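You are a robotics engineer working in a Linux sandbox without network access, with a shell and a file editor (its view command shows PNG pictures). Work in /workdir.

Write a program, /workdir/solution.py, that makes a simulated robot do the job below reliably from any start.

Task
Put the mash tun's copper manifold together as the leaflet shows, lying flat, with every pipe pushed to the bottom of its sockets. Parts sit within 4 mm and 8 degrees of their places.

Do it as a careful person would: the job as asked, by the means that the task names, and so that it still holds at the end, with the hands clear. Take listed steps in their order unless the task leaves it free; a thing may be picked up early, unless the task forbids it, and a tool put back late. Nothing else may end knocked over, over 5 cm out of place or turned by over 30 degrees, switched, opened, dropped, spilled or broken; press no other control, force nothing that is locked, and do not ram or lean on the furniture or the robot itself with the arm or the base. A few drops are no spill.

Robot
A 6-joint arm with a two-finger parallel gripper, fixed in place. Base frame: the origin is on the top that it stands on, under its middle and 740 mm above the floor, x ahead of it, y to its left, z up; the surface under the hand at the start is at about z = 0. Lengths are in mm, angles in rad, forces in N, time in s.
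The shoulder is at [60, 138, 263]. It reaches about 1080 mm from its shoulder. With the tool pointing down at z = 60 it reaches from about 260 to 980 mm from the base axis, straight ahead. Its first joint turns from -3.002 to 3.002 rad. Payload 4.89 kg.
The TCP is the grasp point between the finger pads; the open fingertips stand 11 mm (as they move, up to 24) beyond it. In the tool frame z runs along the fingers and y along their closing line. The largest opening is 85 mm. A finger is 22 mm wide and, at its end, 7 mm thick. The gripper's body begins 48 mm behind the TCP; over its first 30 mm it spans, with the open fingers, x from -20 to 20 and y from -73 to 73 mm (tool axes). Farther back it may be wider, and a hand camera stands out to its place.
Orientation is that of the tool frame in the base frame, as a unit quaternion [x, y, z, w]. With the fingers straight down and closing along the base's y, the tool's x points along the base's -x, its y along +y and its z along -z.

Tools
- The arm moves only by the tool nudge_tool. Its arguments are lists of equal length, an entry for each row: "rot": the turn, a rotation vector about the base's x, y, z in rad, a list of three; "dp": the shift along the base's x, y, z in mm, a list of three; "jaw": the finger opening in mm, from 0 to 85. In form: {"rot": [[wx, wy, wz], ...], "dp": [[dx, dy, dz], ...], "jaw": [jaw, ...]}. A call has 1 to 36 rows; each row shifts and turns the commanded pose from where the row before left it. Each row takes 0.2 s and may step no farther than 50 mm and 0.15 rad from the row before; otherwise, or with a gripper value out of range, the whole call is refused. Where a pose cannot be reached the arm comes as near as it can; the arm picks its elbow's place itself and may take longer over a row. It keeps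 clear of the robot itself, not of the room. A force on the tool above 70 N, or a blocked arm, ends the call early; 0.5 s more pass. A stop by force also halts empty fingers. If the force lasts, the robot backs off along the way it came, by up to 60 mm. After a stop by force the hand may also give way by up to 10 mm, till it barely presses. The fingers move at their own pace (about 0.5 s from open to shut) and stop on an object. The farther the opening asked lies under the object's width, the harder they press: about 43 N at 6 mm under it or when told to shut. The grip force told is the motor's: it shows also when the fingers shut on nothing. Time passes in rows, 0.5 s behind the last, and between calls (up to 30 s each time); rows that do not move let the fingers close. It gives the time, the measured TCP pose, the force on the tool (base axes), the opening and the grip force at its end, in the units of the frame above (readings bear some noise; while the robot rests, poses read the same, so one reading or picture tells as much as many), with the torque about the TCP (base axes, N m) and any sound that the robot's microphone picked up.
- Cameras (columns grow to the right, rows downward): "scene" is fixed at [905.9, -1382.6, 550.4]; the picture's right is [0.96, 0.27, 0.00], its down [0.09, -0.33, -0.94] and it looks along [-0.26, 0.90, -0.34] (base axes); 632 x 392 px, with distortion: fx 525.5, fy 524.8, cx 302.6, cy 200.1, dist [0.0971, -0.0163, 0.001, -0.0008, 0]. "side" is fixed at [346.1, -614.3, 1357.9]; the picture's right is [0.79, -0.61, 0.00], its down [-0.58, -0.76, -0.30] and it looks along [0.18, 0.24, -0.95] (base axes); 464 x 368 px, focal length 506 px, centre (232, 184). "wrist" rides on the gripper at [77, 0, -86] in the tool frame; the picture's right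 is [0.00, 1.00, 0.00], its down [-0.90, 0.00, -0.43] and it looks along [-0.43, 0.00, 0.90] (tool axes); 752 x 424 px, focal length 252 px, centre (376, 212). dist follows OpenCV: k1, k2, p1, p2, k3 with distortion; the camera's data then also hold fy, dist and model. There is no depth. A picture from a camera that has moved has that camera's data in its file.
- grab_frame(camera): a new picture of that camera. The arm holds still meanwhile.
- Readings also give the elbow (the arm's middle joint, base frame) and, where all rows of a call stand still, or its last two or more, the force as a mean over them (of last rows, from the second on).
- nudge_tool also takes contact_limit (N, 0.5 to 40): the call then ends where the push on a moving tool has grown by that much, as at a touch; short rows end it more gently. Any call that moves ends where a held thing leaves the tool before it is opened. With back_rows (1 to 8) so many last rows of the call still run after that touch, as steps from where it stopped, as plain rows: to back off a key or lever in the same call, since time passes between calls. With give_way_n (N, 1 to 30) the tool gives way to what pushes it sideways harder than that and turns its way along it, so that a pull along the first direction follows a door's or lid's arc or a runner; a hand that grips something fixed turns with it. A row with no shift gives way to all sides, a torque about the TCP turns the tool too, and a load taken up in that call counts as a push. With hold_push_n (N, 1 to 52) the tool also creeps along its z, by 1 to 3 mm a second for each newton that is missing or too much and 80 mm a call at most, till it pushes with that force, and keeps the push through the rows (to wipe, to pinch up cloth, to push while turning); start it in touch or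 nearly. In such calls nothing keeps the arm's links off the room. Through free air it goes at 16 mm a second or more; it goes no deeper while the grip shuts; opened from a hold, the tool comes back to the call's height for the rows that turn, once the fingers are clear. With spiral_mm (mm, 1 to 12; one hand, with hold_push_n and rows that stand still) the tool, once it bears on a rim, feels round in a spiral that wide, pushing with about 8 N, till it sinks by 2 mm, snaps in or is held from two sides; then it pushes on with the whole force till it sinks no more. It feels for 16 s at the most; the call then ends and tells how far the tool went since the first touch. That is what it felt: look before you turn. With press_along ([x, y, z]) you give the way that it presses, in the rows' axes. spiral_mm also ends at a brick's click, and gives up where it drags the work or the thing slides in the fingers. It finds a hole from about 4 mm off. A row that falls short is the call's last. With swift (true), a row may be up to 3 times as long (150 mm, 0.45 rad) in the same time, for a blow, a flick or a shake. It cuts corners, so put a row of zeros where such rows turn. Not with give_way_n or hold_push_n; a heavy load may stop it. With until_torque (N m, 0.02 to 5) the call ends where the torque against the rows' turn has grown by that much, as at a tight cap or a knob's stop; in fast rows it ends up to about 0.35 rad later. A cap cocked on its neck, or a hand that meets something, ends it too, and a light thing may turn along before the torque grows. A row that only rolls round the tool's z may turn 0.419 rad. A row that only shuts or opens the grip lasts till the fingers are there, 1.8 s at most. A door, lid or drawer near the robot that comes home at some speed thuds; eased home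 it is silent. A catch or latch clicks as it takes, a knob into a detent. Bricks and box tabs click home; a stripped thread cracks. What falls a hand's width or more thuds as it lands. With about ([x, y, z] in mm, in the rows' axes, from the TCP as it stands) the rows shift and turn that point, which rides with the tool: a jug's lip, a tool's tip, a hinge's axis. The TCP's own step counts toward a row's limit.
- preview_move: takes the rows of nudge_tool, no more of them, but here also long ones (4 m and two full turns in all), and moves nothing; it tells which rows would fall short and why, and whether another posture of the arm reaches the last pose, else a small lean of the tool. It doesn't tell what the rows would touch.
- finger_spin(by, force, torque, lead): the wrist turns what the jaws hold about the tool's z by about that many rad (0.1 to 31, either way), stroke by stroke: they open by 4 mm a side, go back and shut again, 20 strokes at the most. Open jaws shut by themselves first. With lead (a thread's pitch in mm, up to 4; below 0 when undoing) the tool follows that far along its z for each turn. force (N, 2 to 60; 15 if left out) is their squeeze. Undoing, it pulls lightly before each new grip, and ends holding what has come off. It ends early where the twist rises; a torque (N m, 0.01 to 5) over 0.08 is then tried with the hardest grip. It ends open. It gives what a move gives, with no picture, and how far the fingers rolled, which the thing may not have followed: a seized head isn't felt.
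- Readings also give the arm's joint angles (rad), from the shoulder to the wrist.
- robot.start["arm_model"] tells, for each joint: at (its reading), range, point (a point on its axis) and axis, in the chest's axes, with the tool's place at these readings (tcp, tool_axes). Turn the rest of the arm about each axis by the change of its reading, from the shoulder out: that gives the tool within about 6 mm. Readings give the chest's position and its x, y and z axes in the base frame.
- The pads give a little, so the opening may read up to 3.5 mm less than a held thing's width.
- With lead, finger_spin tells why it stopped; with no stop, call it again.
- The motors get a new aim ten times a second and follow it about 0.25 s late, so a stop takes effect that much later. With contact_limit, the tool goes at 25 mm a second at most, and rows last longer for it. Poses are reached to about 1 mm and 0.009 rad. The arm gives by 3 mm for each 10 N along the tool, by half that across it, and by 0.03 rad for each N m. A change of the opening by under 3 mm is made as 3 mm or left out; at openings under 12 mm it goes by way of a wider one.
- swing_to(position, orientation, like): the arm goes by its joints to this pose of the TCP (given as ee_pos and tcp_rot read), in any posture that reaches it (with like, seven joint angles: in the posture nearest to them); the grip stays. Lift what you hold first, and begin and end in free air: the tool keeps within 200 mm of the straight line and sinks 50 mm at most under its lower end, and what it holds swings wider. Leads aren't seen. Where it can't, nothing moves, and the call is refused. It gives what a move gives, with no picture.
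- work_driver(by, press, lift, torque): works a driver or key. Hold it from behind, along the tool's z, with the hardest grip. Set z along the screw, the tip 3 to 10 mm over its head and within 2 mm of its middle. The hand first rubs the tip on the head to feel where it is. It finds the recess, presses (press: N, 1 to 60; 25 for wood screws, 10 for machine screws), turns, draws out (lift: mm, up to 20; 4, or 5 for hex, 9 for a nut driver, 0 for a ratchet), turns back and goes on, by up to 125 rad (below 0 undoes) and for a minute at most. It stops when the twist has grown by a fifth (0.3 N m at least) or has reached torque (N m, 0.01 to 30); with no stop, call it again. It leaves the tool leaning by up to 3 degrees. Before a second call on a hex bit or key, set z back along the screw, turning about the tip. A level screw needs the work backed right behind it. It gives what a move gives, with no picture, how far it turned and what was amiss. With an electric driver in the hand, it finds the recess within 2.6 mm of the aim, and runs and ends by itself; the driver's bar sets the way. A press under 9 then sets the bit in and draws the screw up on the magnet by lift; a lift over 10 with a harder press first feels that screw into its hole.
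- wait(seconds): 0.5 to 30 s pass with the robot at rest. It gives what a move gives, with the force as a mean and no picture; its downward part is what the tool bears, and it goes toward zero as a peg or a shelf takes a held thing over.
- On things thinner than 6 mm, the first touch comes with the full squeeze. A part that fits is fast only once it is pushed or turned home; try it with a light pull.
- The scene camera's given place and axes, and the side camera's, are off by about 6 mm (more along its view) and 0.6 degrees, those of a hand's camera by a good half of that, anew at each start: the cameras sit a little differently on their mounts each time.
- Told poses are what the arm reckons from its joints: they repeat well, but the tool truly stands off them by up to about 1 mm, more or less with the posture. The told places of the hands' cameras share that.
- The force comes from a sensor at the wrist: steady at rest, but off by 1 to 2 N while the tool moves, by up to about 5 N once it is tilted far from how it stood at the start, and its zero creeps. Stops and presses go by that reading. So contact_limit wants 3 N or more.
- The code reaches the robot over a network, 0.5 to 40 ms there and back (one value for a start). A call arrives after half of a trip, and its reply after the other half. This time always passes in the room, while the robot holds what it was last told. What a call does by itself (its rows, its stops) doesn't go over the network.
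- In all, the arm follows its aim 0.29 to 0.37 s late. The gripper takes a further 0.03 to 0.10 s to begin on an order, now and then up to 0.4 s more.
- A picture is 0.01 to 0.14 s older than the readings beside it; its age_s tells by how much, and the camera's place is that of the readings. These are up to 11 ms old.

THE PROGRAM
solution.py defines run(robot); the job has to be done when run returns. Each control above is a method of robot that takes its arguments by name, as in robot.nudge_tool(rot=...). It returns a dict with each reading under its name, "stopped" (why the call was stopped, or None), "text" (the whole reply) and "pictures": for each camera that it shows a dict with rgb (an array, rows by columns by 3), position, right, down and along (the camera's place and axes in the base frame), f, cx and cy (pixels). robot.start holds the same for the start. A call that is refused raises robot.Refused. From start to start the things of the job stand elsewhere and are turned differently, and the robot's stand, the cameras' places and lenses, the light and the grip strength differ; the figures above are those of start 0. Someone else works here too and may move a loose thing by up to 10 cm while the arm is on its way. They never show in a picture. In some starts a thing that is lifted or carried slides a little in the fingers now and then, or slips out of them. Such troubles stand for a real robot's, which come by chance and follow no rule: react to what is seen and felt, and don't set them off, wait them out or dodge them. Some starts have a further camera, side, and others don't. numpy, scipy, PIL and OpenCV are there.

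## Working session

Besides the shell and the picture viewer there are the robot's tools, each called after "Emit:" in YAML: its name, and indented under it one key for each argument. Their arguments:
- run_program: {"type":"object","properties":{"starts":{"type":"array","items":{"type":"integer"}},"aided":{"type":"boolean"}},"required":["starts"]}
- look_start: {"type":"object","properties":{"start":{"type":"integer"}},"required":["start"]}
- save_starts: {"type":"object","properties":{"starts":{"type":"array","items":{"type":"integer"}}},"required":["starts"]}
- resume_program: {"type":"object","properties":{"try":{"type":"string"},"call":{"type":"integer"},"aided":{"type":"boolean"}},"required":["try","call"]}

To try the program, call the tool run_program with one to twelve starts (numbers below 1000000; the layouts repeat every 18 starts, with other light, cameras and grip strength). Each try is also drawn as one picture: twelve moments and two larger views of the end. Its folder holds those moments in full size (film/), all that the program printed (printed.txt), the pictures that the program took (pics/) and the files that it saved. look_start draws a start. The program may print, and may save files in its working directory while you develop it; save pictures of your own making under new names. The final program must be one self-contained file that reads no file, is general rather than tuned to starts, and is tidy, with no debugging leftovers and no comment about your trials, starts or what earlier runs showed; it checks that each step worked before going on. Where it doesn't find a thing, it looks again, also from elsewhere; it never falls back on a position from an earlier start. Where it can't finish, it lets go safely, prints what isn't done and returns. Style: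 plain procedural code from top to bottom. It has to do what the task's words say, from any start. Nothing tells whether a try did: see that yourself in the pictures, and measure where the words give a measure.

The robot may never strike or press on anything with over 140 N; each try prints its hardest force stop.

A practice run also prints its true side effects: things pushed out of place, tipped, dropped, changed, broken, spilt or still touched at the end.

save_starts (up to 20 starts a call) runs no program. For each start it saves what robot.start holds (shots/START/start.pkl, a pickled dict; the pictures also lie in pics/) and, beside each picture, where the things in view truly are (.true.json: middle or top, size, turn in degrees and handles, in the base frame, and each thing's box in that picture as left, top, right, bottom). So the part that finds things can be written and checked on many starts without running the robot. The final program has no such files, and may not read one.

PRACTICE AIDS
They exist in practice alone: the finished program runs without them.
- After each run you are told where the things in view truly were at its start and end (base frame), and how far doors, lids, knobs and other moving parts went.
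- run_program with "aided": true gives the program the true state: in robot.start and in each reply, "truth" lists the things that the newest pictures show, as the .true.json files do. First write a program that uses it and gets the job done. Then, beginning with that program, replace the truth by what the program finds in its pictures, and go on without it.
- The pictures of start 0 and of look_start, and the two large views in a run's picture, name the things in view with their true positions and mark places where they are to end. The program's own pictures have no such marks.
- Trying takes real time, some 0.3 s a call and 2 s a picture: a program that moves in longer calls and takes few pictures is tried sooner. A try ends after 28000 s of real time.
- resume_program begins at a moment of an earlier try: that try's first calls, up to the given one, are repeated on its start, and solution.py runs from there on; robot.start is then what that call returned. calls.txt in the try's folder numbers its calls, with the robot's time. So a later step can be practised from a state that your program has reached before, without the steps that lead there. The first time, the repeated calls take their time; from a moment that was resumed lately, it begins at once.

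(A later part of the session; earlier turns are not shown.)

```bash
cd /workdir; cat src/60_join.py src/70_job.py
```

```text
# ---------------------------------------------------------------- joints

EDGE = 75 + np.sqrt(FITTING_R ** 2 - (FITTING_R - BOARD) ** 2)     # a fitting's axis against the board
SITE = (EDGE + 7, -38.0)                                           # where the tee is put down
BOTTOM = ARM - SOCKET                                              # a fitting's middle to its sockets' bottoms


def across_board(p):
    return (p - st.board.p) @ st.board.R[:, 0]


def gap_to(t, base, way):
    """How far a part is from the bottom of its joint."""
    return (seat(t, -way)[0] - seat(base, way)[0]) @ way


def ridden_up(t):
    """Whether a fitting has been pushed up the board's edge."""
    return t.kind in ("tee", "elbow") and across_board(t.p) < EDGE - 3


def check_base(view, base):
    """Measure the part that is to be built on."""
    free = None
    if base.kind == "riser":
        free = freedoms([1.5 * X, 1.5 * Y])
    elif base.kind.endswith("pipe"):
        free = freedoms([3 * X, 3 * Y], [0.03 * Z])
    if not track([view], base, free) or ridden_up(base):
        raise Trouble(f"the {base.kind} is not where it was")
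    log("base", tell(base), base.seen, true_of(base))  #D


def lead(t):
    """How far from home a part waits: clear of its joint, also as the camera sees it."""
    return SOCKET + (20 if t.kind == "stop end" else 14)


def take_level(t, g, base, way):
    """Lay the load on the bench in front of its joint and grip it anew, level and at a known height."""
    U, mouth = st.board.R[:, 0], t.R.T @ seat(t, st.aim[1][:, 0])[1]

    def waiting_place():
        goal = thing(t.kind, np.zeros(3), turn(Z * (bearing(-way) - bearing(mouth))))
        p = seat(base, way)[0] + way * lead(t) + U * 10 * (way @ U < 0.5)
        goal.p = flat(p - seat(goal, -way)[0]) + radius(t.kind) * Z
        return goal

    p, R = holding(waiting_place().p, waiting_place().R)
    travel(p + 16 * Z, R)
    view = glance()
    regard_load(view)
    check_base(view, base)
    lower(waiting_place(), -0.5)
    depth = (6.5 if way @ U > 0.5 else 5.0) - 0.5 * (radius(t.kind) == PIPE_R)
    move((grasp(t, g.point, hand(bearing(way)), g.width, depth, 0).p, hand(bearing(way))))
    if not squeeze(t, g.width, g.point):
        t.lost = True
        raise Trouble(f"the {t.kind} could not be gripped again")


def seat_at(t, p, way, height):
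    """The tool's pose, at a height, that puts the level load's seat at p, facing against `way`."""
    own, facing = seat(t, -way)
    now, R = tool_pose()
    spin = turn(Z * wrap(bearing(-way) - bearing(facing)))
    return flat(p + spin @ (now - own)) + height * Z, hand(heading_and_lean(spin @ R)[0])


def slide_home(t, base, way, height):
    """Make a joint in the back, where nothing takes the push: watch that the tee is not just shoved along."""
    tee = base if base.kind == "tee" else base.joined_to

    def home():
        return seat(tee, way)[0] + way * LENGTH.get(base.kind, 0.0)

    def push(to, line):
        move(seat_at(t, to, line, height), contact_limit=7)
        before = tee.p
        tee.p = tee.p + way * min(0.0, (seat(t, -way)[0] - home()) @ way)
        track([look()], tee)
        for s in st.things:
            if s.fitted and s is not tee:
                s.p = s.p + way * (way @ (tee.p - before))
        log("  push gap", (seat(t, -way)[0] - home()) @ way, "F", Bv(st.reply["contact_force"]), tell(tee), tee.seen, true_of(tee), true_of(t))  #D
        return (seat(t, -way)[0] - home()) @ way

    bottom, axis = seat(base, way)
    left = push(bottom + axis * (SOCKET - 7), axis)
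    if gap_to(t, base, way) > SOCKET - 3.5:
        return False
    for _ in range(3):
        left, before = push(home() - 2.5 * way, way), left
        if left < 1.6 or left > before - 1:
            break
    return left < SOCKET - 3.5


def press_home(t, base, way, height):
    """Make a joint in a prong: push until its fitting is against the board and the joint has no more give."""
    fitting = base.joined_to if t.kind == "stop end" else base
    bottom, axis = seat(base, way)
    home = fitting.p + way * (EDGE - across_board(fitting.p) + BOTTOM + LENGTH.get(base.kind, 0.0))
    entered = move(seat_at(t, bottom + axis * (SOCKET - 7), axis, height), step=1.5, contact_limit=7)
    if entered and base is fitting:              # one that is hit on its rim rides up the board at little force
        entered = track([look()], base) and gap_to(t, base, way) < SOCKET - 3.5
        log("  entered", gap_to(t, base, way), tell(base), base.seen, true_of(base))  #D
    if not entered:
        return False
    move(seat_at(t, home - 1.2 * way, way, height), step=2.5, contact_limit=7)
    left = (seat(t, -way)[0] - home) @ way
    log("  pressed", left, "F", Bv(st.reply["contact_force"]), true_of(fitting), true_of(t))  #D
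    if left < 2 or st.reply["stopped"]:
        moved = way * (EDGE - across_board(fitting.p))
        for s in st.things:
            if s is fitting or s is base:
                s.p = s.p + moved
            elif s.fitted and fitting.kind == "tee":
                s.p = s.p + way * min(0.0, max(way @ moved * 0.7, EDGE - across_board(s.p)))
    return left < SOCKET - 6


def lay_pipes():
    """Take the pipes that have a fitting at both ends to lie between these."""
    for t in st.things:
        if t.fitted and t.kind in ("elbow", "stop end", "hose tail"):
            pipe = t.joined_to
            a, b = seat(pipe.joined_to, t.way)[0], seat(t, -t.way)[0]
            pipe.p, pipe.R = (a + b) / 2, UPRIGHT if upright(t) else turn(Z * bearing(b - a))


def push_on(t, base, way):
    """Join a part, lying flat, to the socket or pipe end of `base` that faces along `way`."""
    U, V = st.board.R[:, 0], st.board.R[:, 1]
    g = fetch(t, lambda t: joining_grasps(t, way @ V))
    is_pipe = t.kind.endswith("pipe")
    for attempt in range(3 if t.kind == "stop end" else 6):
        take_level(t, g, base, way)
        height = tool_pose()[0][2] + (1.8 + (0, 0.4, -0.4)[attempt % 3] if is_pipe else -0.2)
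        move(seat_at(t, seat(base, way)[0] + way * lead(t), way, height))
        view, R = look(), tool_pose()[1]
        if not regard_load(view, freedoms([3 * flat(R[:, 0]), 0.7 * flat(R[:, 1])], [0.01 * Z])):
            raise Trouble(f"the {t.kind} sits askew in the fingers")
        check_base(view, base)
        bottom, axis = seat(base, way)
        move(seat_at(t, bottom + axis * (SOCKET + 7), axis, height))
        move(seat_at(t, bottom + axis * (SOCKET + 1.5), axis, height))
        if (press_home if way @ U > 0.5 else slide_home)(t, base, way, height):
            break
        shift(way * max(5.0, lead(t) - 2 - gap_to(t, base, way)), step=8.0)
    else:
        if t.kind == "stop end":                 # one that was dropped may face the other way
            t.hold = t.hold[0], t.hold[1] @ turn(np.pi * Z)
            follow_load()
        raise Trouble(f"the {t.kind} will not go onto the {base.kind}")
    release(5)
    t.fitted, t.joined_to, t.way = True, base, way
    t.p = flat(t.p) + Z * (PIPE_R + 0.8 if is_pipe else FITTING_R)
    lay_pipes()
    back_off()


def stand_on(t, base):
    """Lower an upright part into the socket, or over the pipe end, at the top of `base`."""
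    rise, beside, heading = (52.5, 40, -0.8) if t.kind == "riser" else (26 - SOCKET, 55, -1.1)
    goals = [thing(t.kind, seat(base, Z)[0] + rise * Z, turn(Z * a) @ UPRIGHT) for a in np.radians(range(0, 360, 15))]
    R = fetch(t, upright_grasps, goals, bearing(st.board.R[:, 0]) + heading).goal.R
    for probe in np.array([[0, 0, 0], [0, 0, 0], [2, 0, 0], [-2, 0, 0], [0, 2, 0], [0, -2, 0]]):
        p, tool = holding(seat(base, Z)[0] + (rise + SOCKET + 12) * Z, R)
        ahead = level(heading_and_lean(tool)[0])
        travel(p + beside * ahead, tool)
        view = look()
        regard_load(view)
        check_base(view, base)
        home = seat(base, Z)[0] + rise * Z
        mouth = home + SOCKET * Z + turn(Z * bearing(ahead)) @ probe
        if not move(holding(mouth + 12 * Z, R), holding(mouth + 4 * Z, R), step=15.0):
            raise Trouble("the arm was stopped on its way")
        if move(holding(mouth - 7 * Z, R), contact_limit=5):
            move(holding(home - 6 * Z, R), contact_limit=6)
        gap = gap_to(t, base, Z)
        log("  lowered gap", gap, "F", Bv(st.reply["contact_force"]), tell(t))  #D
        if st.reply["stopped"] and gap < 5:
            break
        shift(Z * (SOCKET + 12 - gap), step=10.0)
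    else:
        raise Trouble(f"the {t.kind} will not go onto the {base.kind}")
    release(9)
    t.fitted, t.joined_to, t.way, t.p, t.R = True, base, Z, flat(t.p) + home[2] * Z, R
    back_off(55)


# ---------------------------------------------------------------- the job

# The leaflet's steps: the part, the step whose part takes it, and the way there in the board's axes.
STEPS = [("tee", None, None),
         ("short pipe", 0, -Y), ("short pipe", 0, Y), ("elbow", 1, -Y), ("elbow", 2, Y),
         ("drilled pipe", 0, X), ("drilled pipe", 3, X), ("drilled pipe", 4, X),
         ("stop end", 5, X), ("stop end", 6, X), ("stop end", 7, X),
         ("riser", 0, Z), ("hose tail", 11, Z)]


def next_part(kind):
    """The handiest loose part of a kind, once the other loose parts are out of the way of the work."""
    find_lost()
    site = on_board(st.board, *SITE)
    t = min((s for s in loose_things() if s.kind == kind), key=lambda s: np.linalg.norm(s.p - site))
    for s in loose_things():
        if s is not t and in_the_way(s, prongs=kind not in ("tee", "short pipe", "elbow")):
            put_aside(s)
    return t


def place_tee(t):
    """Lay the tee beside the board, with its run along the board's edge."""
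    goal = thing("tee", on_board(st.board, *SITE, FITTING_R), st.board.R @ turn(np.pi / 2 * Z))
    for _ in range(5):
        if not t.lost and np.linalg.norm(t.p - goal.p) < 2.5 and abs(rotvec(t.R @ goal.R.T)[2]) < 0.04:
            t.fitted = True
            return
        set_down(fetch(t, any_grasps, [goal]).goal)
        back_off(STAND_OFF - 45)
        t.lost = not track([glance()], t)
        log("tee", tell(t), t.seen, true_of(t))  #D
    raise Trouble("the tee does not stay where it is put")


def look_over():
    """Measure what is built; a part that has gone from it is loose again, with all that it carried."""
    views = [look_from(on_board(st.board, *place), bearing(st.board.R[:, 0]) + heading)
             for place, heading in (((190, 0, 290), -np.pi / 2), ((215, -38, 190), 0), ((70, -80, 300), 0))]
    for k, t in enumerate(st.built):
        if t is None or (radius(t.kind) == PIPE_R and any(s is not None and s.joined_to is t for s in st.built)):
            continue
        if upright(t):
            track(views, t, freedoms([3 * X, 3 * Y, 3 * Z], [0.02 * X, 0.02 * Y]))
        elif t.kind == "stop end":
            track(views, t, freedoms([4 * X, 4 * Y], [0.005 * Z]))
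        elif not track(views, t, freedoms([4 * X, 4 * Y], [0.04 * Z])):
            track(views, t, freedoms([6 * X, 6 * Y, 3 * Z], 0.1 * np.eye(3)))
            t.p, t.R = flat(t.p) + FITTING_R * Z, turn(Z * bearing(t.R[:, 0]))
    lay_pipes()
    for k, (kind, parent, _) in enumerate(STEPS):
        t = st.built[k]
        if t is not None:
            t.lost = agreement(views, t, 0.2) < 0.0
            if t.lost or (parent is not None and st.built[parent] is None):
                t.fitted, st.built[k] = False, None
    log("over", *["%s %s %s;" % (tell(t), getattr(t, "seen", ""), true_of(t)) for t in st.built if t and radius(t.kind) > 12])  #D


def deviations():
    """How far each fitting is from its place, in the board's axes."""
    U, V = st.board.R[:, 0], st.board.R[:, 1]
    tee = st.built[0]
    middle = np.median([tee.p @ V] + [(t.p - PITCH * t.way) @ V for t in st.built[3:5] if t is not None])
    places = {0: tee.p + U * (EDGE - across_board(tee.p)) + V * (middle - tee.p @ V)}
    for k, (t, (_, parent, _)) in enumerate(zip(st.built, STEPS)):
        if t is not None and parent is not None:
            base = st.built[parent]
            places[k] = places[parent] + t.way * ((t.p - base.p) @ t.way - gap_to(t, base, t.way))
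    return [(st.built[k], (st.built[k].p - p) @ st.board.R) for k, p in places.items()
            if radius(st.built[k].kind) == FITTING_R]


def poke(t, push):
    """Push a fitting along the bench with the side of the fingertips; False if they have no room."""
    way = unit(push)
    height = 13.0 if way @ st.board.R[:, 0] > 0.5 else 7.5
    touch = flat(t.p) + way * (((corners(t) - t.p) @ way).min() - 11) + Z * (height + fingertip(12))
    ready = touch - 5 * way
    for R in (hand(bearing(way)), hand(bearing(-way))):
        if all(reachable(p, R) and room(p, R, hand_cloud(12), [t])[0] > 0 for p in (ready, touch)):
            travel(ready + 30 * Z, R, jaw=12)
            if move((ready, R), contact_limit=5):
                move((touch + push, R), step=1.5, contact_limit=6)
                t.p = t.p + push
            log("poked", tell(t), Bv(push), Bv(st.reply["contact_force"]), true_of(t))  #D
            shift(-4 * way)
            back_off()
            return True
    return False


def true_up():
    """Close up and straighten whatever has crept."""
    U, V = st.board.R[:, 0], st.board.R[:, 1]
    look_over()
    for _ in range(6):
        if st.built[0] is None:
            return
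        find_lost()
        offs = deviations()
        stages = [[(t, (1 - u) * U) for t, (u, v, _) in offs if ridden_up(t)],
                  [(t, -(abs(v) + 0.7) * t.way) for t, (u, v, _) in offs if t.kind == "elbow" and v * (t.way @ V) > 2],
                  [(t, -(u + 0.7) * U) for t, (u, v, _) in offs if t.kind == "stop end" and u > 2] +
                  [(t, -v * V) for t, (u, v, _) in offs if t.kind == "stop end" and abs(v) > 2.5]]
        log("deviations", *[d for _, d in offs], sum(map(len, stages)))  #D
        if not any(any([poke(t, push) for t, push in pushes]) for pushes in stages):
            return
        look_over()


def build():
    """Take the steps that are still open."""
    for k, (kind, parent, way) in enumerate(STEPS):
        if st.built[k] is not None:
            continue
        if (kind, parent) in (("stop end", 5), ("riser", 0)) or any(t and ridden_up(t) for t in st.built):
            true_up()
        if None in st.built[:k]:
            break
        t = next_part(kind)
        if parent is None:
            place_tee(t)
        elif way[2]:
            stand_on(t, st.built[parent])
        else:
            push_on(t, st.built[parent], st.board.R @ way)
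        st.built[k] = t
    else:
        true_up()
    if None in st.built:
        raise Trouble("a part has come out of the manifold")


def take_stock():
    """After a setback, free the hand and trust no place that has not been seen again."""
    held = st.held
    let_go()
    if held is not None:
        held.lost = True
    if st.built[1] is not None:
        look_over()
    elif st.built[0] is not None:
        tee, st.built[0] = st.built[0], None
        tee.fitted, tee.lost = False, True


def run(robot):
    st.robot, st.reply, st.jaw = robot, robot.start, 85.0
    st.held, st.board, st.things, st.built = None, None, [], [None] * len(STEPS)
    read_arm(robot.start["arm_model"])
    st.aim = p, R = tool_pose()
    st.lens = (np.array(robot.start["pictures"]["wrist"]["position"]) - p) @ R
    surveyed, setbacks = False, []
    while len(setbacks) < 30 and setbacks.count(st.built.count(None)) < 8:
        try:
            if setbacks:
                take_stock()
            if not surveyed:
                survey()
                surveyed = True
            build()
            break
        except Exception as trouble:
            print("Setback:", trouble)
            log(__import__("traceback").format_exc()) if not isinstance(trouble, Trouble) else None  #D
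            setbacks.append(st.built.count(None))
    else:
        let_go()
    missing = [kind for (kind, _, _), t in zip(STEPS, st.built) if t is None]
    astray = [] if missing else [t.kind for t, off in deviations() if np.linalg.norm(off) > 4]
    if missing or astray:
        print("Not done. Not fitted:", ", ".join(missing) or "none", "- out of place:", ", ".join(astray) or "none")
    else:
        print("The manifold is together.")
```

```bash
cd /workdir; cat src/30_vision.py src/35_search.py src/38_routes.py
```

```text
# ---------------------------------------------------------------- pictures

def develop(picture):
    """A wrist picture with its colours split into what tells copper, brass, wood and paper."""
    rgb = picture["rgb"].astype(np.float32)
    if picture.get("dist") is not None:
        f, fy = picture["f"], picture.get("fy", picture["f"])
        lens = np.array([[f, 0, picture["cx"]], [0, fy, picture["cy"]], [0, 0, 1]], float)
        plain = np.array([[f, 0, picture["cx"]], [0, f, picture["cy"]], [0, 0, 1]], float)
        rgb = cv2.undistort(rgb, lens, np.array(picture["dist"], float), None, plain)
    sample = rgb[::4, ::4].reshape(-1, 3)
    grey = sample[(np.ptp(sample, axis=1) < 0.3 * sample.max(1)) & (sample.max(1) > 45)]
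    bench = np.median(grey / grey.mean(1, keepdims=True), axis=0) * np.median(grey.mean(1))
    r, g, b = cv2.split(cv2.GaussianBlur(rgb * (100 / bench).astype(np.float32), (0, 0), 0.6))
    light = (r + g + b) / 3
    warm, red = r - b, r - 1.45 * g + 0.45 * b
    coloured = warm > 0.25 * light + 5
    copper = coloured & (red > 0.31 * warm)
    unsure = ((rgb.max(2) > 240) | (light < 30)) & ~copper            # glare, or the black of a pipe's mouth
    view = SimpleNamespace(
        p=np.array(picture["position"], float), f=picture["f"],
        R=np.column_stack([picture["right"], picture["down"], picture["along"]]),
        centre=np.array([picture["cx"], picture["cy"]]) - 0.5, shape=light.shape, white=np.minimum(r, b),
        edges={"copper": np.minimum(120 * red / (light + 15), 33),         # capped, as sockets glow red inside
               "brass": 70 * (warm - 2 * np.maximum(red - 0.12 * warm, 0)) / (light + 15),
               "wood": 0.5 * warm},
        stuff={"copper": np.where(unsure, 0, 2.0 * copper - 1),
               "wood": np.where(copper | unsure, 0, 2.0 * coloured - 1),
               "brass": np.where(coloured & ~copper, 1.0 * (warm > 0.58 * light),
                                 np.where(unsure | copper & (light < 58), 0, -1))},
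        tool=tool_pose(), opening=st.reply["grip_width"])
    mask_hand(view)
    return view


def mask_hand(view):
    view.hand = np.zeros(view.shape, np.uint8)
    for piece in hand_pieces(round(view.opening))[:8]:
        paint(view.hand, project(view, view.tool[0] + piece @ view.tool[1].T))
    view.hand = grow(view.hand, 3 if st.mount.any() else 12)


def look():
    return develop(st.robot.grab_frame(camera="wrist")["pictures"]["wrist"])


def camera(view, mount=None):
    """The camera's place and axes, set right by what is known of its mount."""
    mount = st.mount if mount is None else mount
    return view.p + view.R @ mount[:3], view.R @ turn(mount[3:])


def project(view, points, mount=None):
    p, R = camera(view, mount)
    seen = (points - p) @ R
    return view.f * seen[..., :2] / np.maximum(seen[..., 2:], 4.0) + view.centre


def on_level(view, pixel, z):
    """The point at height z that a pixel shows."""
    p, R = camera(view)
    ray = R @ np.append((pixel - view.centre) / view.f, 1.0)
    return p + ray * (z - p[2]) / min(ray[2], -1e-3)


def sample(image, pixels, outside=0.0, smooth=False):
    grid = pixels.reshape(-1, 2)[:, ::-1].T
    return ndimage.map_coordinates(image, grid, order=int(smooth), cval=outside).reshape(pixels.shape[:-1])


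def paint(mask, pixels):
    corners = np.round(cv2.convexHull(np.clip(pixels, -2e4, 2e4).astype(np.float32)) * 16).astype(np.int32)
    cv2.fillConvexPoly(mask, corners, 1, shift=4)


def grow(mask, pixels):
    return cv2.dilate(mask, cv2.getStructuringElement(cv2.MORPH_ELLIPSE, (2 * pixels + 1,) * 2))


def silhouette(view, things, shape=None, corner=(0, 0)):
    mask = np.zeros(shape or view.shape, np.uint8)
    for t in things:
        for s in SHAPES[t.kind]:
            paint(mask, project(view, t.p + s.points @ t.R.T) - corner)
    return mask


def material(kind):
    return {"hose tail": "brass", "leaflet": "paper", "long board": "wood", "small board": "wood",
            "block": "wood"}.get(kind, "copper")


def hidden(view, kind, ignore=None):
    """Where the hand or a known thing would be mistaken for a thing of this kind, or hide it."""
    unlike_wood = material(kind) == "copper" or (ignore is not None and ignore.p[2] > 100)
    others = [t for t in st.things if t is not ignore and not t.lost and not (unlike_wood and t.kind.endswith("board"))]
    return view.hand | silhouette(view, others)


def outline(view, t, covered):
    """The free stretches of a thing's outline: points in its frame, pixels and outward normals."""
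    points, normals = [], []
    for s in SHAPES[t.kind]:
        pixels = project(view, t.p + s.points @ t.R.T)
        ring = cv2.convexHull(pixels.astype(np.float32), returnPoints=False)[:, 0]
        ring = np.append(ring, ring[0])
        sides = np.diff(pixels[ring], axis=0)
        way = np.append(0.0, np.cumsum(np.linalg.norm(sides, axis=1)))
        at = np.arange(0.1, way[-1], max(1.5, way[-1] / 500))
        k = np.searchsorted(way, at) - 1
        share = ((at - way[k]) / (way[k + 1] - way[k]))[:, None]
        points.append(s.points[ring[k]] * (1 - share) + s.points[ring[k + 1]] * share)
        normals.append(unit(sides[k])[:, ::-1] * [1, -1])
    points, normals = np.vstack(points), np.vstack(normals)
    pixels = project(view, t.p + points @ t.R.T)
    free = sample(silhouette(view, [t]), pixels + 2.2 * normals) == 0
    for mask, offset in ((view.hand, -3.0), (covered, 0.7), (covered, 3.0)):
        free &= sample(mask, pixels + offset * normals, outside=1) == 0
    return points[free], pixels[free], normals[free]


def edge_offsets(image, pixels, normals, reach):
    """How far along each normal the picture's edge lies; nan where there is none."""
    steps = np.arange(-reach - 1.0, reach + 1.01, 0.5)
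    profile = sample(image, pixels[:, None] + steps[:, None] * normals[:, None], np.nan, smooth=True)
    drop = np.nan_to_num(profile[:, :-2] - profile[:, 2:])
    before, peak, after = drop[:, :-2], drop[:, 1:-1], drop[:, 2:]
    liking = np.exp(-0.5 * (steps[2:-2] / reach) ** 2) * (peak >= np.maximum(before, after))
    k = np.arange(len(drop)), np.argmax(peak * liking, axis=1)
    fine = 0.25 * (after - before)[k] / np.maximum((2 * peak - before - after)[k], 1e-3)
    return np.where((peak * liking)[k] > 4.0, steps[k[1] + 2] + fine, np.nan)


def freedoms(shifts=(), turns=()):
    """The ways in which a fit may move a thing, each as long as is likely."""
    return np.array([np.append(v, np.zeros(3)) for v in shifts] + [np.append(np.zeros(3), v) for v in turns]).T


def upright(t):
    return t.kind in LENGTH and abs(t.R[2, 0]) > 0.7


def tipped(t):
    return t.kind in ("tee", "elbow") and t.R[2, 2] < 0.8


def fit(views, t, free=None, reaches=(5, 4, 3, 2, 2), start=0 * X, mount=False):
    """Move a thing, and the camera's mount if asked, until its outline lies on the pictures' edges.

    Returns the share of the outline that the pictures bear out.
    """
    if free is None:
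        free = freedoms([10 * X, 10 * Y], [] if upright(t) else [0.3 * Z])
    n = free.shape[1]
    p0, R0, mount0 = t.p, t.R, st.mount
    x = np.append(np.linalg.lstsq(free[:3], start, rcond=None)[0], np.zeros(1 + 6 * mount))

    def unpack(x):
        twist = free @ x[:n]
        change = x[n + 1:] * np.repeat([4.0, 0.007], 3) if mount else 0.0
        return p0 + twist[:3], turn(twist[3:]) @ R0, mount0 + change

    def misses(x, matches):
        p, R, m = unpack(x)
        return np.concatenate([((project(view, p + points @ R.T, m) - edge) * normals).sum(1) + 0.3 * x[n]
                               for view, points, edge, normals in matches])

    t.p = unpack(x)[0]
    covers = [hidden(view, t.kind, t) for view in views]
    for reach in reaches:
        matches, total = [], 0
        for view, covered in zip(views, covers):
            points, pixels, normals = outline(view, t, covered)
            offsets = edge_offsets(view.edges[material(t.kind)], pixels, normals, reach)
            ok = np.isfinite(offsets)
            matches.append((view, points[ok], (pixels + offsets[:, None] * normals)[ok], normals[ok]))
            total += len(ok)
        if sum(len(m[1]) for m in matches) < 12:
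            return 0.0
        miss = misses(x, matches)
        slope = np.column_stack([(misses(x + d, matches) - miss) / 1e-3 for d in 1e-3 * np.eye(len(x))])
        change = np.zeros(len(x))
        for _ in range(5):
            weight = 1 / (1 + ((miss + slope @ change) / (0.25 * reach)) ** 2)
            change = -np.linalg.solve(slope.T * weight @ slope + np.eye(len(x)), slope.T * weight @ miss + x)
        x = x + change
        t.p, t.R, st.mount = unpack(x)
    t.bias = 0.3 * x[n]  #D
    allowed = [np.full(len(points), max(1.0, 0.6 * view.f / np.linalg.norm(t.p - view.p))) for view, points, _, _ in matches]
    return np.count_nonzero(np.abs(misses(x, matches)) < np.concatenate(allowed)) / total


def resting(kind, R):
    """The height of a thing that touches the bench when turned by R."""
    return -corners(thing(kind, 0 * X, R))[:, 2].min()


def rests(kind, fallen):
    """The ways in which a thing can rest on the bench: its turn and the yaws to try."""
    round_trip, half = np.radians(np.arange(0, 360, 10)), np.radians(np.arange(0, 180, 6))
    if kind in ("tee", "elbow"):
        downs = [X, -Y, unit(Y - Z), unit(X - Y + Z)] if kind == "tee" else [X, Y]
        odd = [turn(unit(cross(Z, down)) * np.arccos(-down[2])) for down in downs]
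        return [(R, round_trip) for R in [np.eye(3)] + odd * fallen]
    if kind not in LENGTH:
        return [(np.eye(3), half)]
    on_side = (lying(kind), round_trip if kind == "hose tail" else half)
    return [on_side] if kind == "drilled pipe" else [(UPRIGHT, [0.0]), on_side]


def stencil(view, t):
    """+1 on a thing's silhouette and -1 on a band round it, with the pixel of its corner."""
    pixels = project(view, corners(t))
    band = int(np.clip(0.12 * np.ptp(pixels, axis=0).min(), 2, 8))
    pixels = np.clip(pixels, -200, np.array(view.shape[::-1]) + 200)
    corner = np.floor(pixels.min(0)).astype(int) - band - 1
    size = np.ceil(pixels.max(0)).astype(int) + band + 2 - corner
    inside = silhouette(view, [t], tuple(size[::-1]), corner)
    return 2.0 * inside.astype(np.float32) - grow(inside, band), corner


def cutout(image, corner, shape):
    shift = np.array([[1, 0, -corner[0]], [0, 1, -corner[1]]], np.float32)
    return cv2.warpAffine(image, shift, (int(shape[1]), int(shape[0])), flags=cv2.INTER_NEAREST)


def evidence(view, kind, ignore=None):
    """+1 where a picture shows a kind's material, -1 where it does not, 0 where it cannot tell."""
    return (view.stuff[material(kind)] * (hidden(view, kind, ignore) == 0)).astype(np.float32)


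def agreement(views, t, enough=0.6):
    """How well the pictures that show a thing's place agree with its being there, from -1 to 1."""
    marks = []
    for view in views:
        pattern, corner = stencil(view, t)
        seen = pattern * cutout(evidence(view, t.kind, t), corner, pattern.shape)
        marks.append(np.array([seen.sum(), np.abs(seen).sum()]) / max(np.count_nonzero(pattern), 1))
    good, shown = np.sum(marks, axis=0)
    return good / max(shown, enough)


def search(view, kind, near=None, within=150.0, raised=0.0, fallen=False):
    """Things of a kind that a picture may show on the bench, or that far above it, the likeliest first."""
    marks = evidence(view, kind)
    if material(kind) == "wood":
        blobs = (view.stuff["wood"] >= 0) & (view.hand == 0)
    else:                                        # glare must not cut a part in two
        blobs = (marks >= 0) & cv2.morphologyEx((marks > 0).astype(np.uint8), cv2.MORPH_CLOSE, np.ones((11, 11)))
    blobs = cv2.morphologyEx(blobs.astype(np.uint8), cv2.MORPH_CLOSE, np.ones((3, 3)))
    _, _, boxes, centres = cv2.connectedComponentsWithStats(blobs)
    found = []
    for (left, top, width, height, area), centre in zip(boxes[1:], centres[1:]):
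        for R, yaws in rests(kind, fallen) if area > 25 else []:
            z = resting(kind, R) + raised
            p = on_level(view, centre, z)
            if np.linalg.norm(p) > 1190 or (near is not None and np.linalg.norm(flat(p - near)) > within):
                continue
            if not 0.3 < area / max(1, np.count_nonzero(stencil(view, thing(kind, p, R))[0] > 0)) < 4:
                continue
            best = (0.35, None)
            for yaw in yaws:
                t = thing(kind, p, turn(yaw * Z) @ R)
                pattern, corner = stencil(view, t)
                slack = np.array([width, height]) // 2 + 2
                window = cutout(marks, corner - slack, pattern.shape + 2 * slack[::-1])
                _, score, _, at = cv2.minMaxLoc(cv2.matchTemplate(window, pattern, cv2.TM_CCORR))
                if score / np.count_nonzero(pattern) > best[0]:
                    t.p = on_level(view, centre + at - slack, z)
                    best = (score / np.count_nonzero(pattern), t)
            if best[1] is not None:
                found.append(best)
    return [t for _, t in sorted(found, key=lambda pair: -pair[0])]


def best_match(views, kind, near=None, within=150.0):
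    """The thing of a kind that all these pictures agree on best, or None, and how well they agree."""
    best = (None, 0.6)
    for view in views:
        for t in search(view, kind, near, within)[:3]:
            score = 0.4 * fit([view], t) + 0.6 * min(agreement([view], t), agreement(views, t) + 0.1)
            if score > best[1]:
                best = (t, score)
    return best


def track(views, t, free=None):
    """Follow a thing that is about where it was; False, with its place kept, if it is not there."""
    p, R = t.p, t.R
    best = (0.5, None)
    for step in (0 * X, -6 * X, 6 * X, -6 * Y, 6 * Y):
        t.p, t.R = p, R
        score = fit(views, t, free, (8, 5, 3, 2, 2), st.board.R @ step) - 0.004 * np.linalg.norm(t.p - p) - 0.02 * step.any()
        if score > best[0] and score + agreement(views, t, 0.1) > 1.05:
            best = (score, (t.p, t.R))
            t.seen = "%.2f/%.2f/%.1f%s" % (score, agreement(views, t, 0.1), getattr(t, "bias", 0), "+" * bool(step.any()))  #D
        if best[0] > 0.93:
            break
    t.p, t.R = best[1] or (p, R)
    t.seen = t.seen if best[1] else "unseen"  #D
    return best[1] is not None

# ---------------------------------------------------------------- keeping clear

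def distance(points, t):
    """About how near a cloud of points comes to a thing; 40 stands for far."""
    local, least = (points - t.p) @ t.R, 40.0
    for s in SHAPES[t.kind]:
        near = local[np.all((local > s.low - least) & (local < s.high + least), axis=1)]
        if len(near):
            least = min(least, (near @ FACETS.T - s.reach).max(1).min())
    return least


def hand_cloud(opening, load=None):
    """Points on the hand, and on what it holds, in the tool's frame."""
    return np.vstack(hand_pieces(round(opening)) + ([outside(thing(load.kind, *load.hold))] if load else []))


def room(p, R, cloud, ignore=()):
    """How near the hand at a pose, or its arm, comes to any known thing, and the hand's lowest height."""
    points, least = p + cloud @ R.T, 30.0
    arm = (posture(p, R).joints[:, None] + 55 * FACETS[::3]).reshape(-1, 3)
    low, high = points.min(0) - 120, points.max(0) + 120
    for t in st.things:
        if t.lost or t is st.held or any(t is s for s in ignore):
            continue
        if t.kind == "leaflet":
            least = min(least, distance(points, t) - 4, distance(arm, t) - 8)
        elif t is st.board or np.all((t.p > low) & (t.p < high)):
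            least = min(least, distance(points, t))
        if t.p[2] > 40:
            least = min(least, distance(arm, t))
    return least, points[:, 2].min()


def drawn_back(p, R, height, plumb):
    """A pose moved back along the fingers, or straight up, until the TCP is at least that high."""
    p = p + max(0.0, height - p[2]) * (Z if plumb else R[:, 2] / R[2, 2])
    for _ in range(20):
        if posture(p, R).spare < 3:
            p = p - 5 * unit(flat(p))
    return p, R


def route(p, R, opening):
    """The lowest clear way to a pose: up, across, perhaps by way of the open bench, and down."""
    start, goal = st.aim, (p, R)
    cloud = hand_cloud(opening, st.held)
    floor = 25.0 if st.held or np.linalg.norm(flat(p - start[0])) < 60 else 58.0
    if p[2] > 200 and any(t.lost for t in st.things):
        floor = 125.0 - 85.0 * (st.held is not None)

    def clear(a, b, need, lowest):
        for pose in path(*a, *b, 12.0, 0.1):
            if not reachable(*pose, spare=0.0):
                return False
            near, low = room(*pose, cloud)
            if near < need or low < lowest:
                return False
        return True

    out, back = min(8.0, room(*start, cloud)[0] - 1), min(8.0, room(*goal, cloud)[0] - 1)
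    if back < -5:
        return None
    if min(out, back) > 5 and clear(start, goal, min(out, back), floor):
        return [goal]
    u, v, _ = (start[0] - st.board.p) @ st.board.R
    by_leaflet = st.held is not None and u > 300 and v > -20 and np.linalg.norm(p - start[0]) > 250
    for slack, detour in product((0.0, 4.0), (by_leaflet, not by_leaflet)):
        for height, plumb in product((55, 70, 90, 120, 160, 210, 270, 340), (bool(st.held), not st.held)):
            a, b = drawn_back(*start, height, plumb), drawn_back(*goal, height, plumb)
            if not (clear(start, a, out - slack, -5) and clear(b, goal, back - slack, -5)):
                continue
            hub = on_board(st.board, 260, -170, height + 20)
            for vias in [[(hub, a[1])], [(hub, b[1])], [(hub, a[1]), (hub, b[1])]] if detour else [[]]:
                stops = [a] + vias + [b]
                if all(clear(*leg, 7.0 - slack, floor) for leg in zip(stops, stops[1:])):
                    first = [(*a, 20.0)] if np.linalg.norm(a[0] - start[0]) > 0.5 else []
                    return first + stops[1:] + ([(*goal, 20.0)] if np.linalg.norm(b[0] - p) > 0.5 else [])
    return None


def travel(p, R, jaw=None):
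    """Go to a pose by a clear way; empty fingers close as it begins and open when it ends."""
    jaw = st.jaw if jaw is None or st.held else jaw
    narrow = min(jaw, st.jaw)
    legs = route(p, R, st.held.width if st.held else narrow)
    if legs is None:
        raise Trouble("there is no clear way for the hand")
    if not move(*legs, jaw=narrow, rest=1):
        raise Trouble("the arm was stopped on its way")
    if jaw > narrow + 1:
        move(jaw=jaw)
```

```bash
cd /workdir; cat src/40_room.py src/45_lost.py
```

```text
# ---------------------------------------------------------------- the bench

def on_board(board, u, v, z=0.0):
    return board.p + board.R @ [u, v, z]


def stocked(board):
    """What a board holds, where it has its places for them."""
    along = board.R @ turn(np.pi / 2 * Z)
    if board.kind == "long board":
        return [thing(kind, on_board(board, u, v, BOARD + radius(kind)), along)
                for kind, v in (("drilled pipe", 0), ("stop end", -122)) for u in (50, 0, -50)]
    return [thing("short pipe", on_board(board, -40, v, BOARD + PIPE_R), board.R) for v in (-25, 25)] + [
        thing("riser", on_board(board, 51, 24, BOARD + 52.5), UPRIGHT)]


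def find_board(views, kind):
    """A board is told from other wood, and its ends from each other, by what it holds."""
    def filled(view, board):
        stock = stocked(board)
        return np.average([agreement([view], t) for t in stock], weights=[LENGTH[t.kind] for t in stock])

    best = (0.45, None)
    for view in views:
        for board in search(view, kind)[:4]:
            fit([view], board, reaches=(8, 5, 3, 2))
            middle = SHAPES[kind][0].points.mean(0) * [1, 1, 0]
            turned = thing(kind, board.p + 2 * board.R @ middle, board.R @ turn(np.pi * Z))
            board.margin = turned.margin = abs(filled(view, board) - filled(view, turned))  #D
            board = max(board, turned, key=lambda t: filled(view, t))
            score = min(agreement([view], board), 0.3 + filled(view, board))
            if score > best[0]:
                best = (score, board)
                board.score = score  #D
    return best[1]


def find_leaflets(views):
    """The leaflets that stand behind the boards, by the white of their lower edges and corners."""
    rise = unit(np.array([0, 133.0, 266.0]))
    border = [(u * X + 7 * rise, u * X - 7 * Y) for u in np.linspace(-200, 200, 9)]
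    border += [(side * 203 * X + up * rise, side * 217 * X + up * rise) for side in (-1, 1) for up in (8, 20, 40, 70)]
    whites = [np.where(view.hand | silhouette(view, st.things), np.nan, np.log(view.white + 10)) for view in views]

    def scores(places):
        R = st.board.R @ turn(np.outer(places[:, 2], Z))
        points = np.einsum("nij,kmj->nkmi", R, border) + (st.board.p + places[:, :2] @ st.board.R.T[:2])[:, None, None]
        seen = np.array([sample(white, project(view, points), np.nan) for view, white in zip(views, whites)])
        contrast = np.clip((seen[..., 0] - seen[..., 1]) / 0.3, -1, 1)
        return np.nansum(contrast, (0, 2)) / (np.isfinite(contrast).sum((0, 2)) + 6)

    places = np.mgrid[-700:1100:10, 60:240:6, -0.15:0.16:0.03].reshape(3, -1).T
    marks, leaflets = scores(places), []
    while marks.max() > 0.45:
        close = places[np.argmax(marks)] + np.mgrid[-12:13:2, -8:9:2, -0.03:0.031:0.01].reshape(3, -1).T
        fine = scores(close)
        u, v, yaw = close[fine > fine.max() - 0.02].mean(0)
        leaflets.append(thing("leaflet", on_board(st.board, u, v - 2), st.board.R @ turn(yaw * Z)))
        leaflets[-1].score = fine.max()  #D
        marks[np.abs(places[:, 0] - u) < 400] = 0
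    return leaflets


def look_from(point, heading, lean=0.0):
    """Take a picture with the camera at a point, or as near to it as the arm reaches."""
    R = hand(heading, tilt(bearing(point), lean))
    p = point - R @ st.lens
    for _ in range(40):
        if posture(p, R).spare < 10:
            p = p + 10 * unit(flat(p)) * (1 if np.linalg.norm(flat(p)) < 500 else -1)
    if room(p, R, hand_cloud(85))[0] < 12:
        raise Trouble("the hand has no room to look from there")
    travel(p, R, jaw=85)
    return look()


def overviews():
    """Pictures of the bench from one place after another."""
    wall = bearing(st.board.R[:, 1])
    for u, v, z, heading, lean in ((220, -200, 380, 0, 0), (330, -60, 400, 0, 0), (430, -130, 380, -1.0, 0.2),
                                   (500, -20, 330, -0.4, 0.45), (250, -300, 330, -1.6, 0), (40, -150, 330, 0.5, 0),
                                   (150, -20, 330, -2.6, 0), (560, -120, 300, 0.2, 0.45)):
        try:
            yield look_from(on_board(st.board, u, v, z), wall + heading, lean)
        except Trouble:
            continue


def survey():
    """Find the boards, the leaflets and every part, and learn how the camera sits on the hand."""
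    st.things, st.mount, (p, R) = [], np.zeros(6), st.aim
    move((flat(p) + max(p[2], 380) * Z, R), jaw=85)
    for azimuth in (0.0, 0.5, 0.0, -0.5, -1.0):
        move((430 * level(azimuth) + 380 * Z, hand(azimuth)), rest=1)
        views = [look()]
        st.board = find_board(views, "long board")
        if st.board is not None:
            break
    else:
        raise Trouble("the board with the drilled pipes is not to be seen")
    st.things = [st.board] + stocked(st.board)
    wall = bearing(st.board.R[:, 1])
    for u, v, z, heading in ((0, 0, 300, np.pi), (-70, -35, 200, -np.pi / 2), (0, -110, 200, 0)):
        views.append(look_from(on_board(st.board, u, v, z), wall + heading))
    more = overviews()
    views += islice(more, 3)
    if fit(views, st.board, reaches=(14, 10, 6, 4, 3, 2, 2), mount=True) < 0.4:
        raise Trouble("the pictures of the pipe board do not agree")
    for view in views:
        mask_hand(view)
    st.things = [st.board] + stocked(st.board)
    st.things += find_leaflets(views)
    while (small := find_board(views, "small board")) is None:
        views.append(next(more, None))
        if views[-1] is None:
            raise Trouble("the board with the short pipes is not to be seen")
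    st.things += [small, thing("block", on_board(small, 51, 24), small.R)] + stocked(small)
    for kind in ("tee", "elbow", "elbow", "hose tail"):
        t, score = best_match(views[4:], kind)
        st.things.append(t or thing(kind, (st.board.p + small.p) / 2))
        st.things[-1].lost = score < 0.8                 # to be looked for, or looked at again from near by
    log("survey", st.mount[:3], np.degrees(st.mount[3:]), *[tell(t) + "?" * t.lost for t in st.things if t.kind in ("leaflet", "tee", "elbow", "hose tail")])  #D


# ---------------------------------------------------------------- parts that have moved

def loose_things():
    return [t for t in st.things if material(t.kind) in ("copper", "brass") and not t.fitted and t is not st.held]


def glance():
    """Take a picture, and note the loose parts that it shows to be gone."""
    view = look()
    for t in loose_things():
        t.lost = t.lost or agreement([view], t) < -0.15
    return view


def close_views(p):
    """Two pictures of a place from near by, from either side if the arm gets there."""
    out, views = bearing(p), []
    lean = 0.45 if np.linalg.norm(p) > 900 else 0.0
    for aside in ((-70, -150), (70, 0)):
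        for height, across in product((210, 280, 350), aside):
            point = flat(p) - (40 + height * lean) * level(out) + across * level(out + np.pi / 2) + height * Z
            try:
                views.append(look_from(point, out, lean))
                break
            except Trouble:
                continue
    return views


def lying_as(views, kind, near):
    """How a part lies that may have come down on the bench, on a board or across other parts, and how surely."""
    best = (0.0, None)
    for view, raised in product(views, (0.0, BOARD, 10.0, 22.0)):
        for t in search(view, kind, near, 70.0, raised, fallen=raised <= BOARD)[:3]:
            tips = [0.12 * t.R[:, 1], 0.2 * t.R[:, 2]] + [0.2 * t.R[:, 0]] * (kind not in LENGTH)
            free = freedoms([10 * X, 10 * Y, 6 * Z], tips) if raised else None
            score = 0.5 * fit(views, t, free, (9, 6, 4, 3, 2, 2)) + 0.5 * agreement(views, t, 0.4) - 0.06 * (raised > 0)
            if score > best[0] and corners(t)[:, 2].min() > -3:
                best = (score, t)
    return best


def find_again(t):
    """Look for a part that is not where it was: from here, round its old place, then all over the bench."""
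    def pictures():
        yield look()
        for aside in (0, -160, 160):
            try:
                yield look_from(flat(t.p) - 90 * unit(flat(t.p)) + aside * cross(Z, unit(flat(t.p))) + 340 * Z, bearing(t.p))
            except Trouble:
                continue
        yield from overviews()

    examined, best = [], (0.55, None)
    for count, view in enumerate(pictures(), 1):
        for hint in search(view, t.kind, t.p, 200.0, 5.0, True)[:3] + search(view, t.kind, fallen=True)[:1]:
            far = np.linalg.norm(hint.p - t.p) > 200
            if best[0] > 0.75 or any(np.linalg.norm(hint.p - p) < 40 for p in examined) or (far and agreement([view], hint) < 0.7):
                continue
            examined.append(hint.p)
            score, found = lying_as(close_views(hint.p), t.kind, hint.p)
            log("examined", tell(hint), score, found and tell(found))  #D
            if score > max(best[0], 0.75 * far):
                best = (score, found)
        if best[0] > 0.75 or (best[1] is not None and count > 3):
            found, facing = best[1], {"stop end": t.R[:, 0], "riser": best[1].p}.get(t.kind)
            turned = facing is not None and not upright(found) and found.R[:, 0] @ facing < 0
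            t.p, t.R, t.lost = found.p, found.R @ turn(np.pi * Z * turned), False
            log("found again", tell(t), "pitch %.0f up %.2f score %.2f" % (np.degrees(np.arcsin(np.clip(t.R[2, 0], -1, 1))), t.R[2, 2], best[0]), true_of(t))  #D
            return
    raise Trouble(f"the {t.kind} is not to be seen")


def find_lost():
    for t in loose_things():
        if t.lost:
            find_again(t)
```

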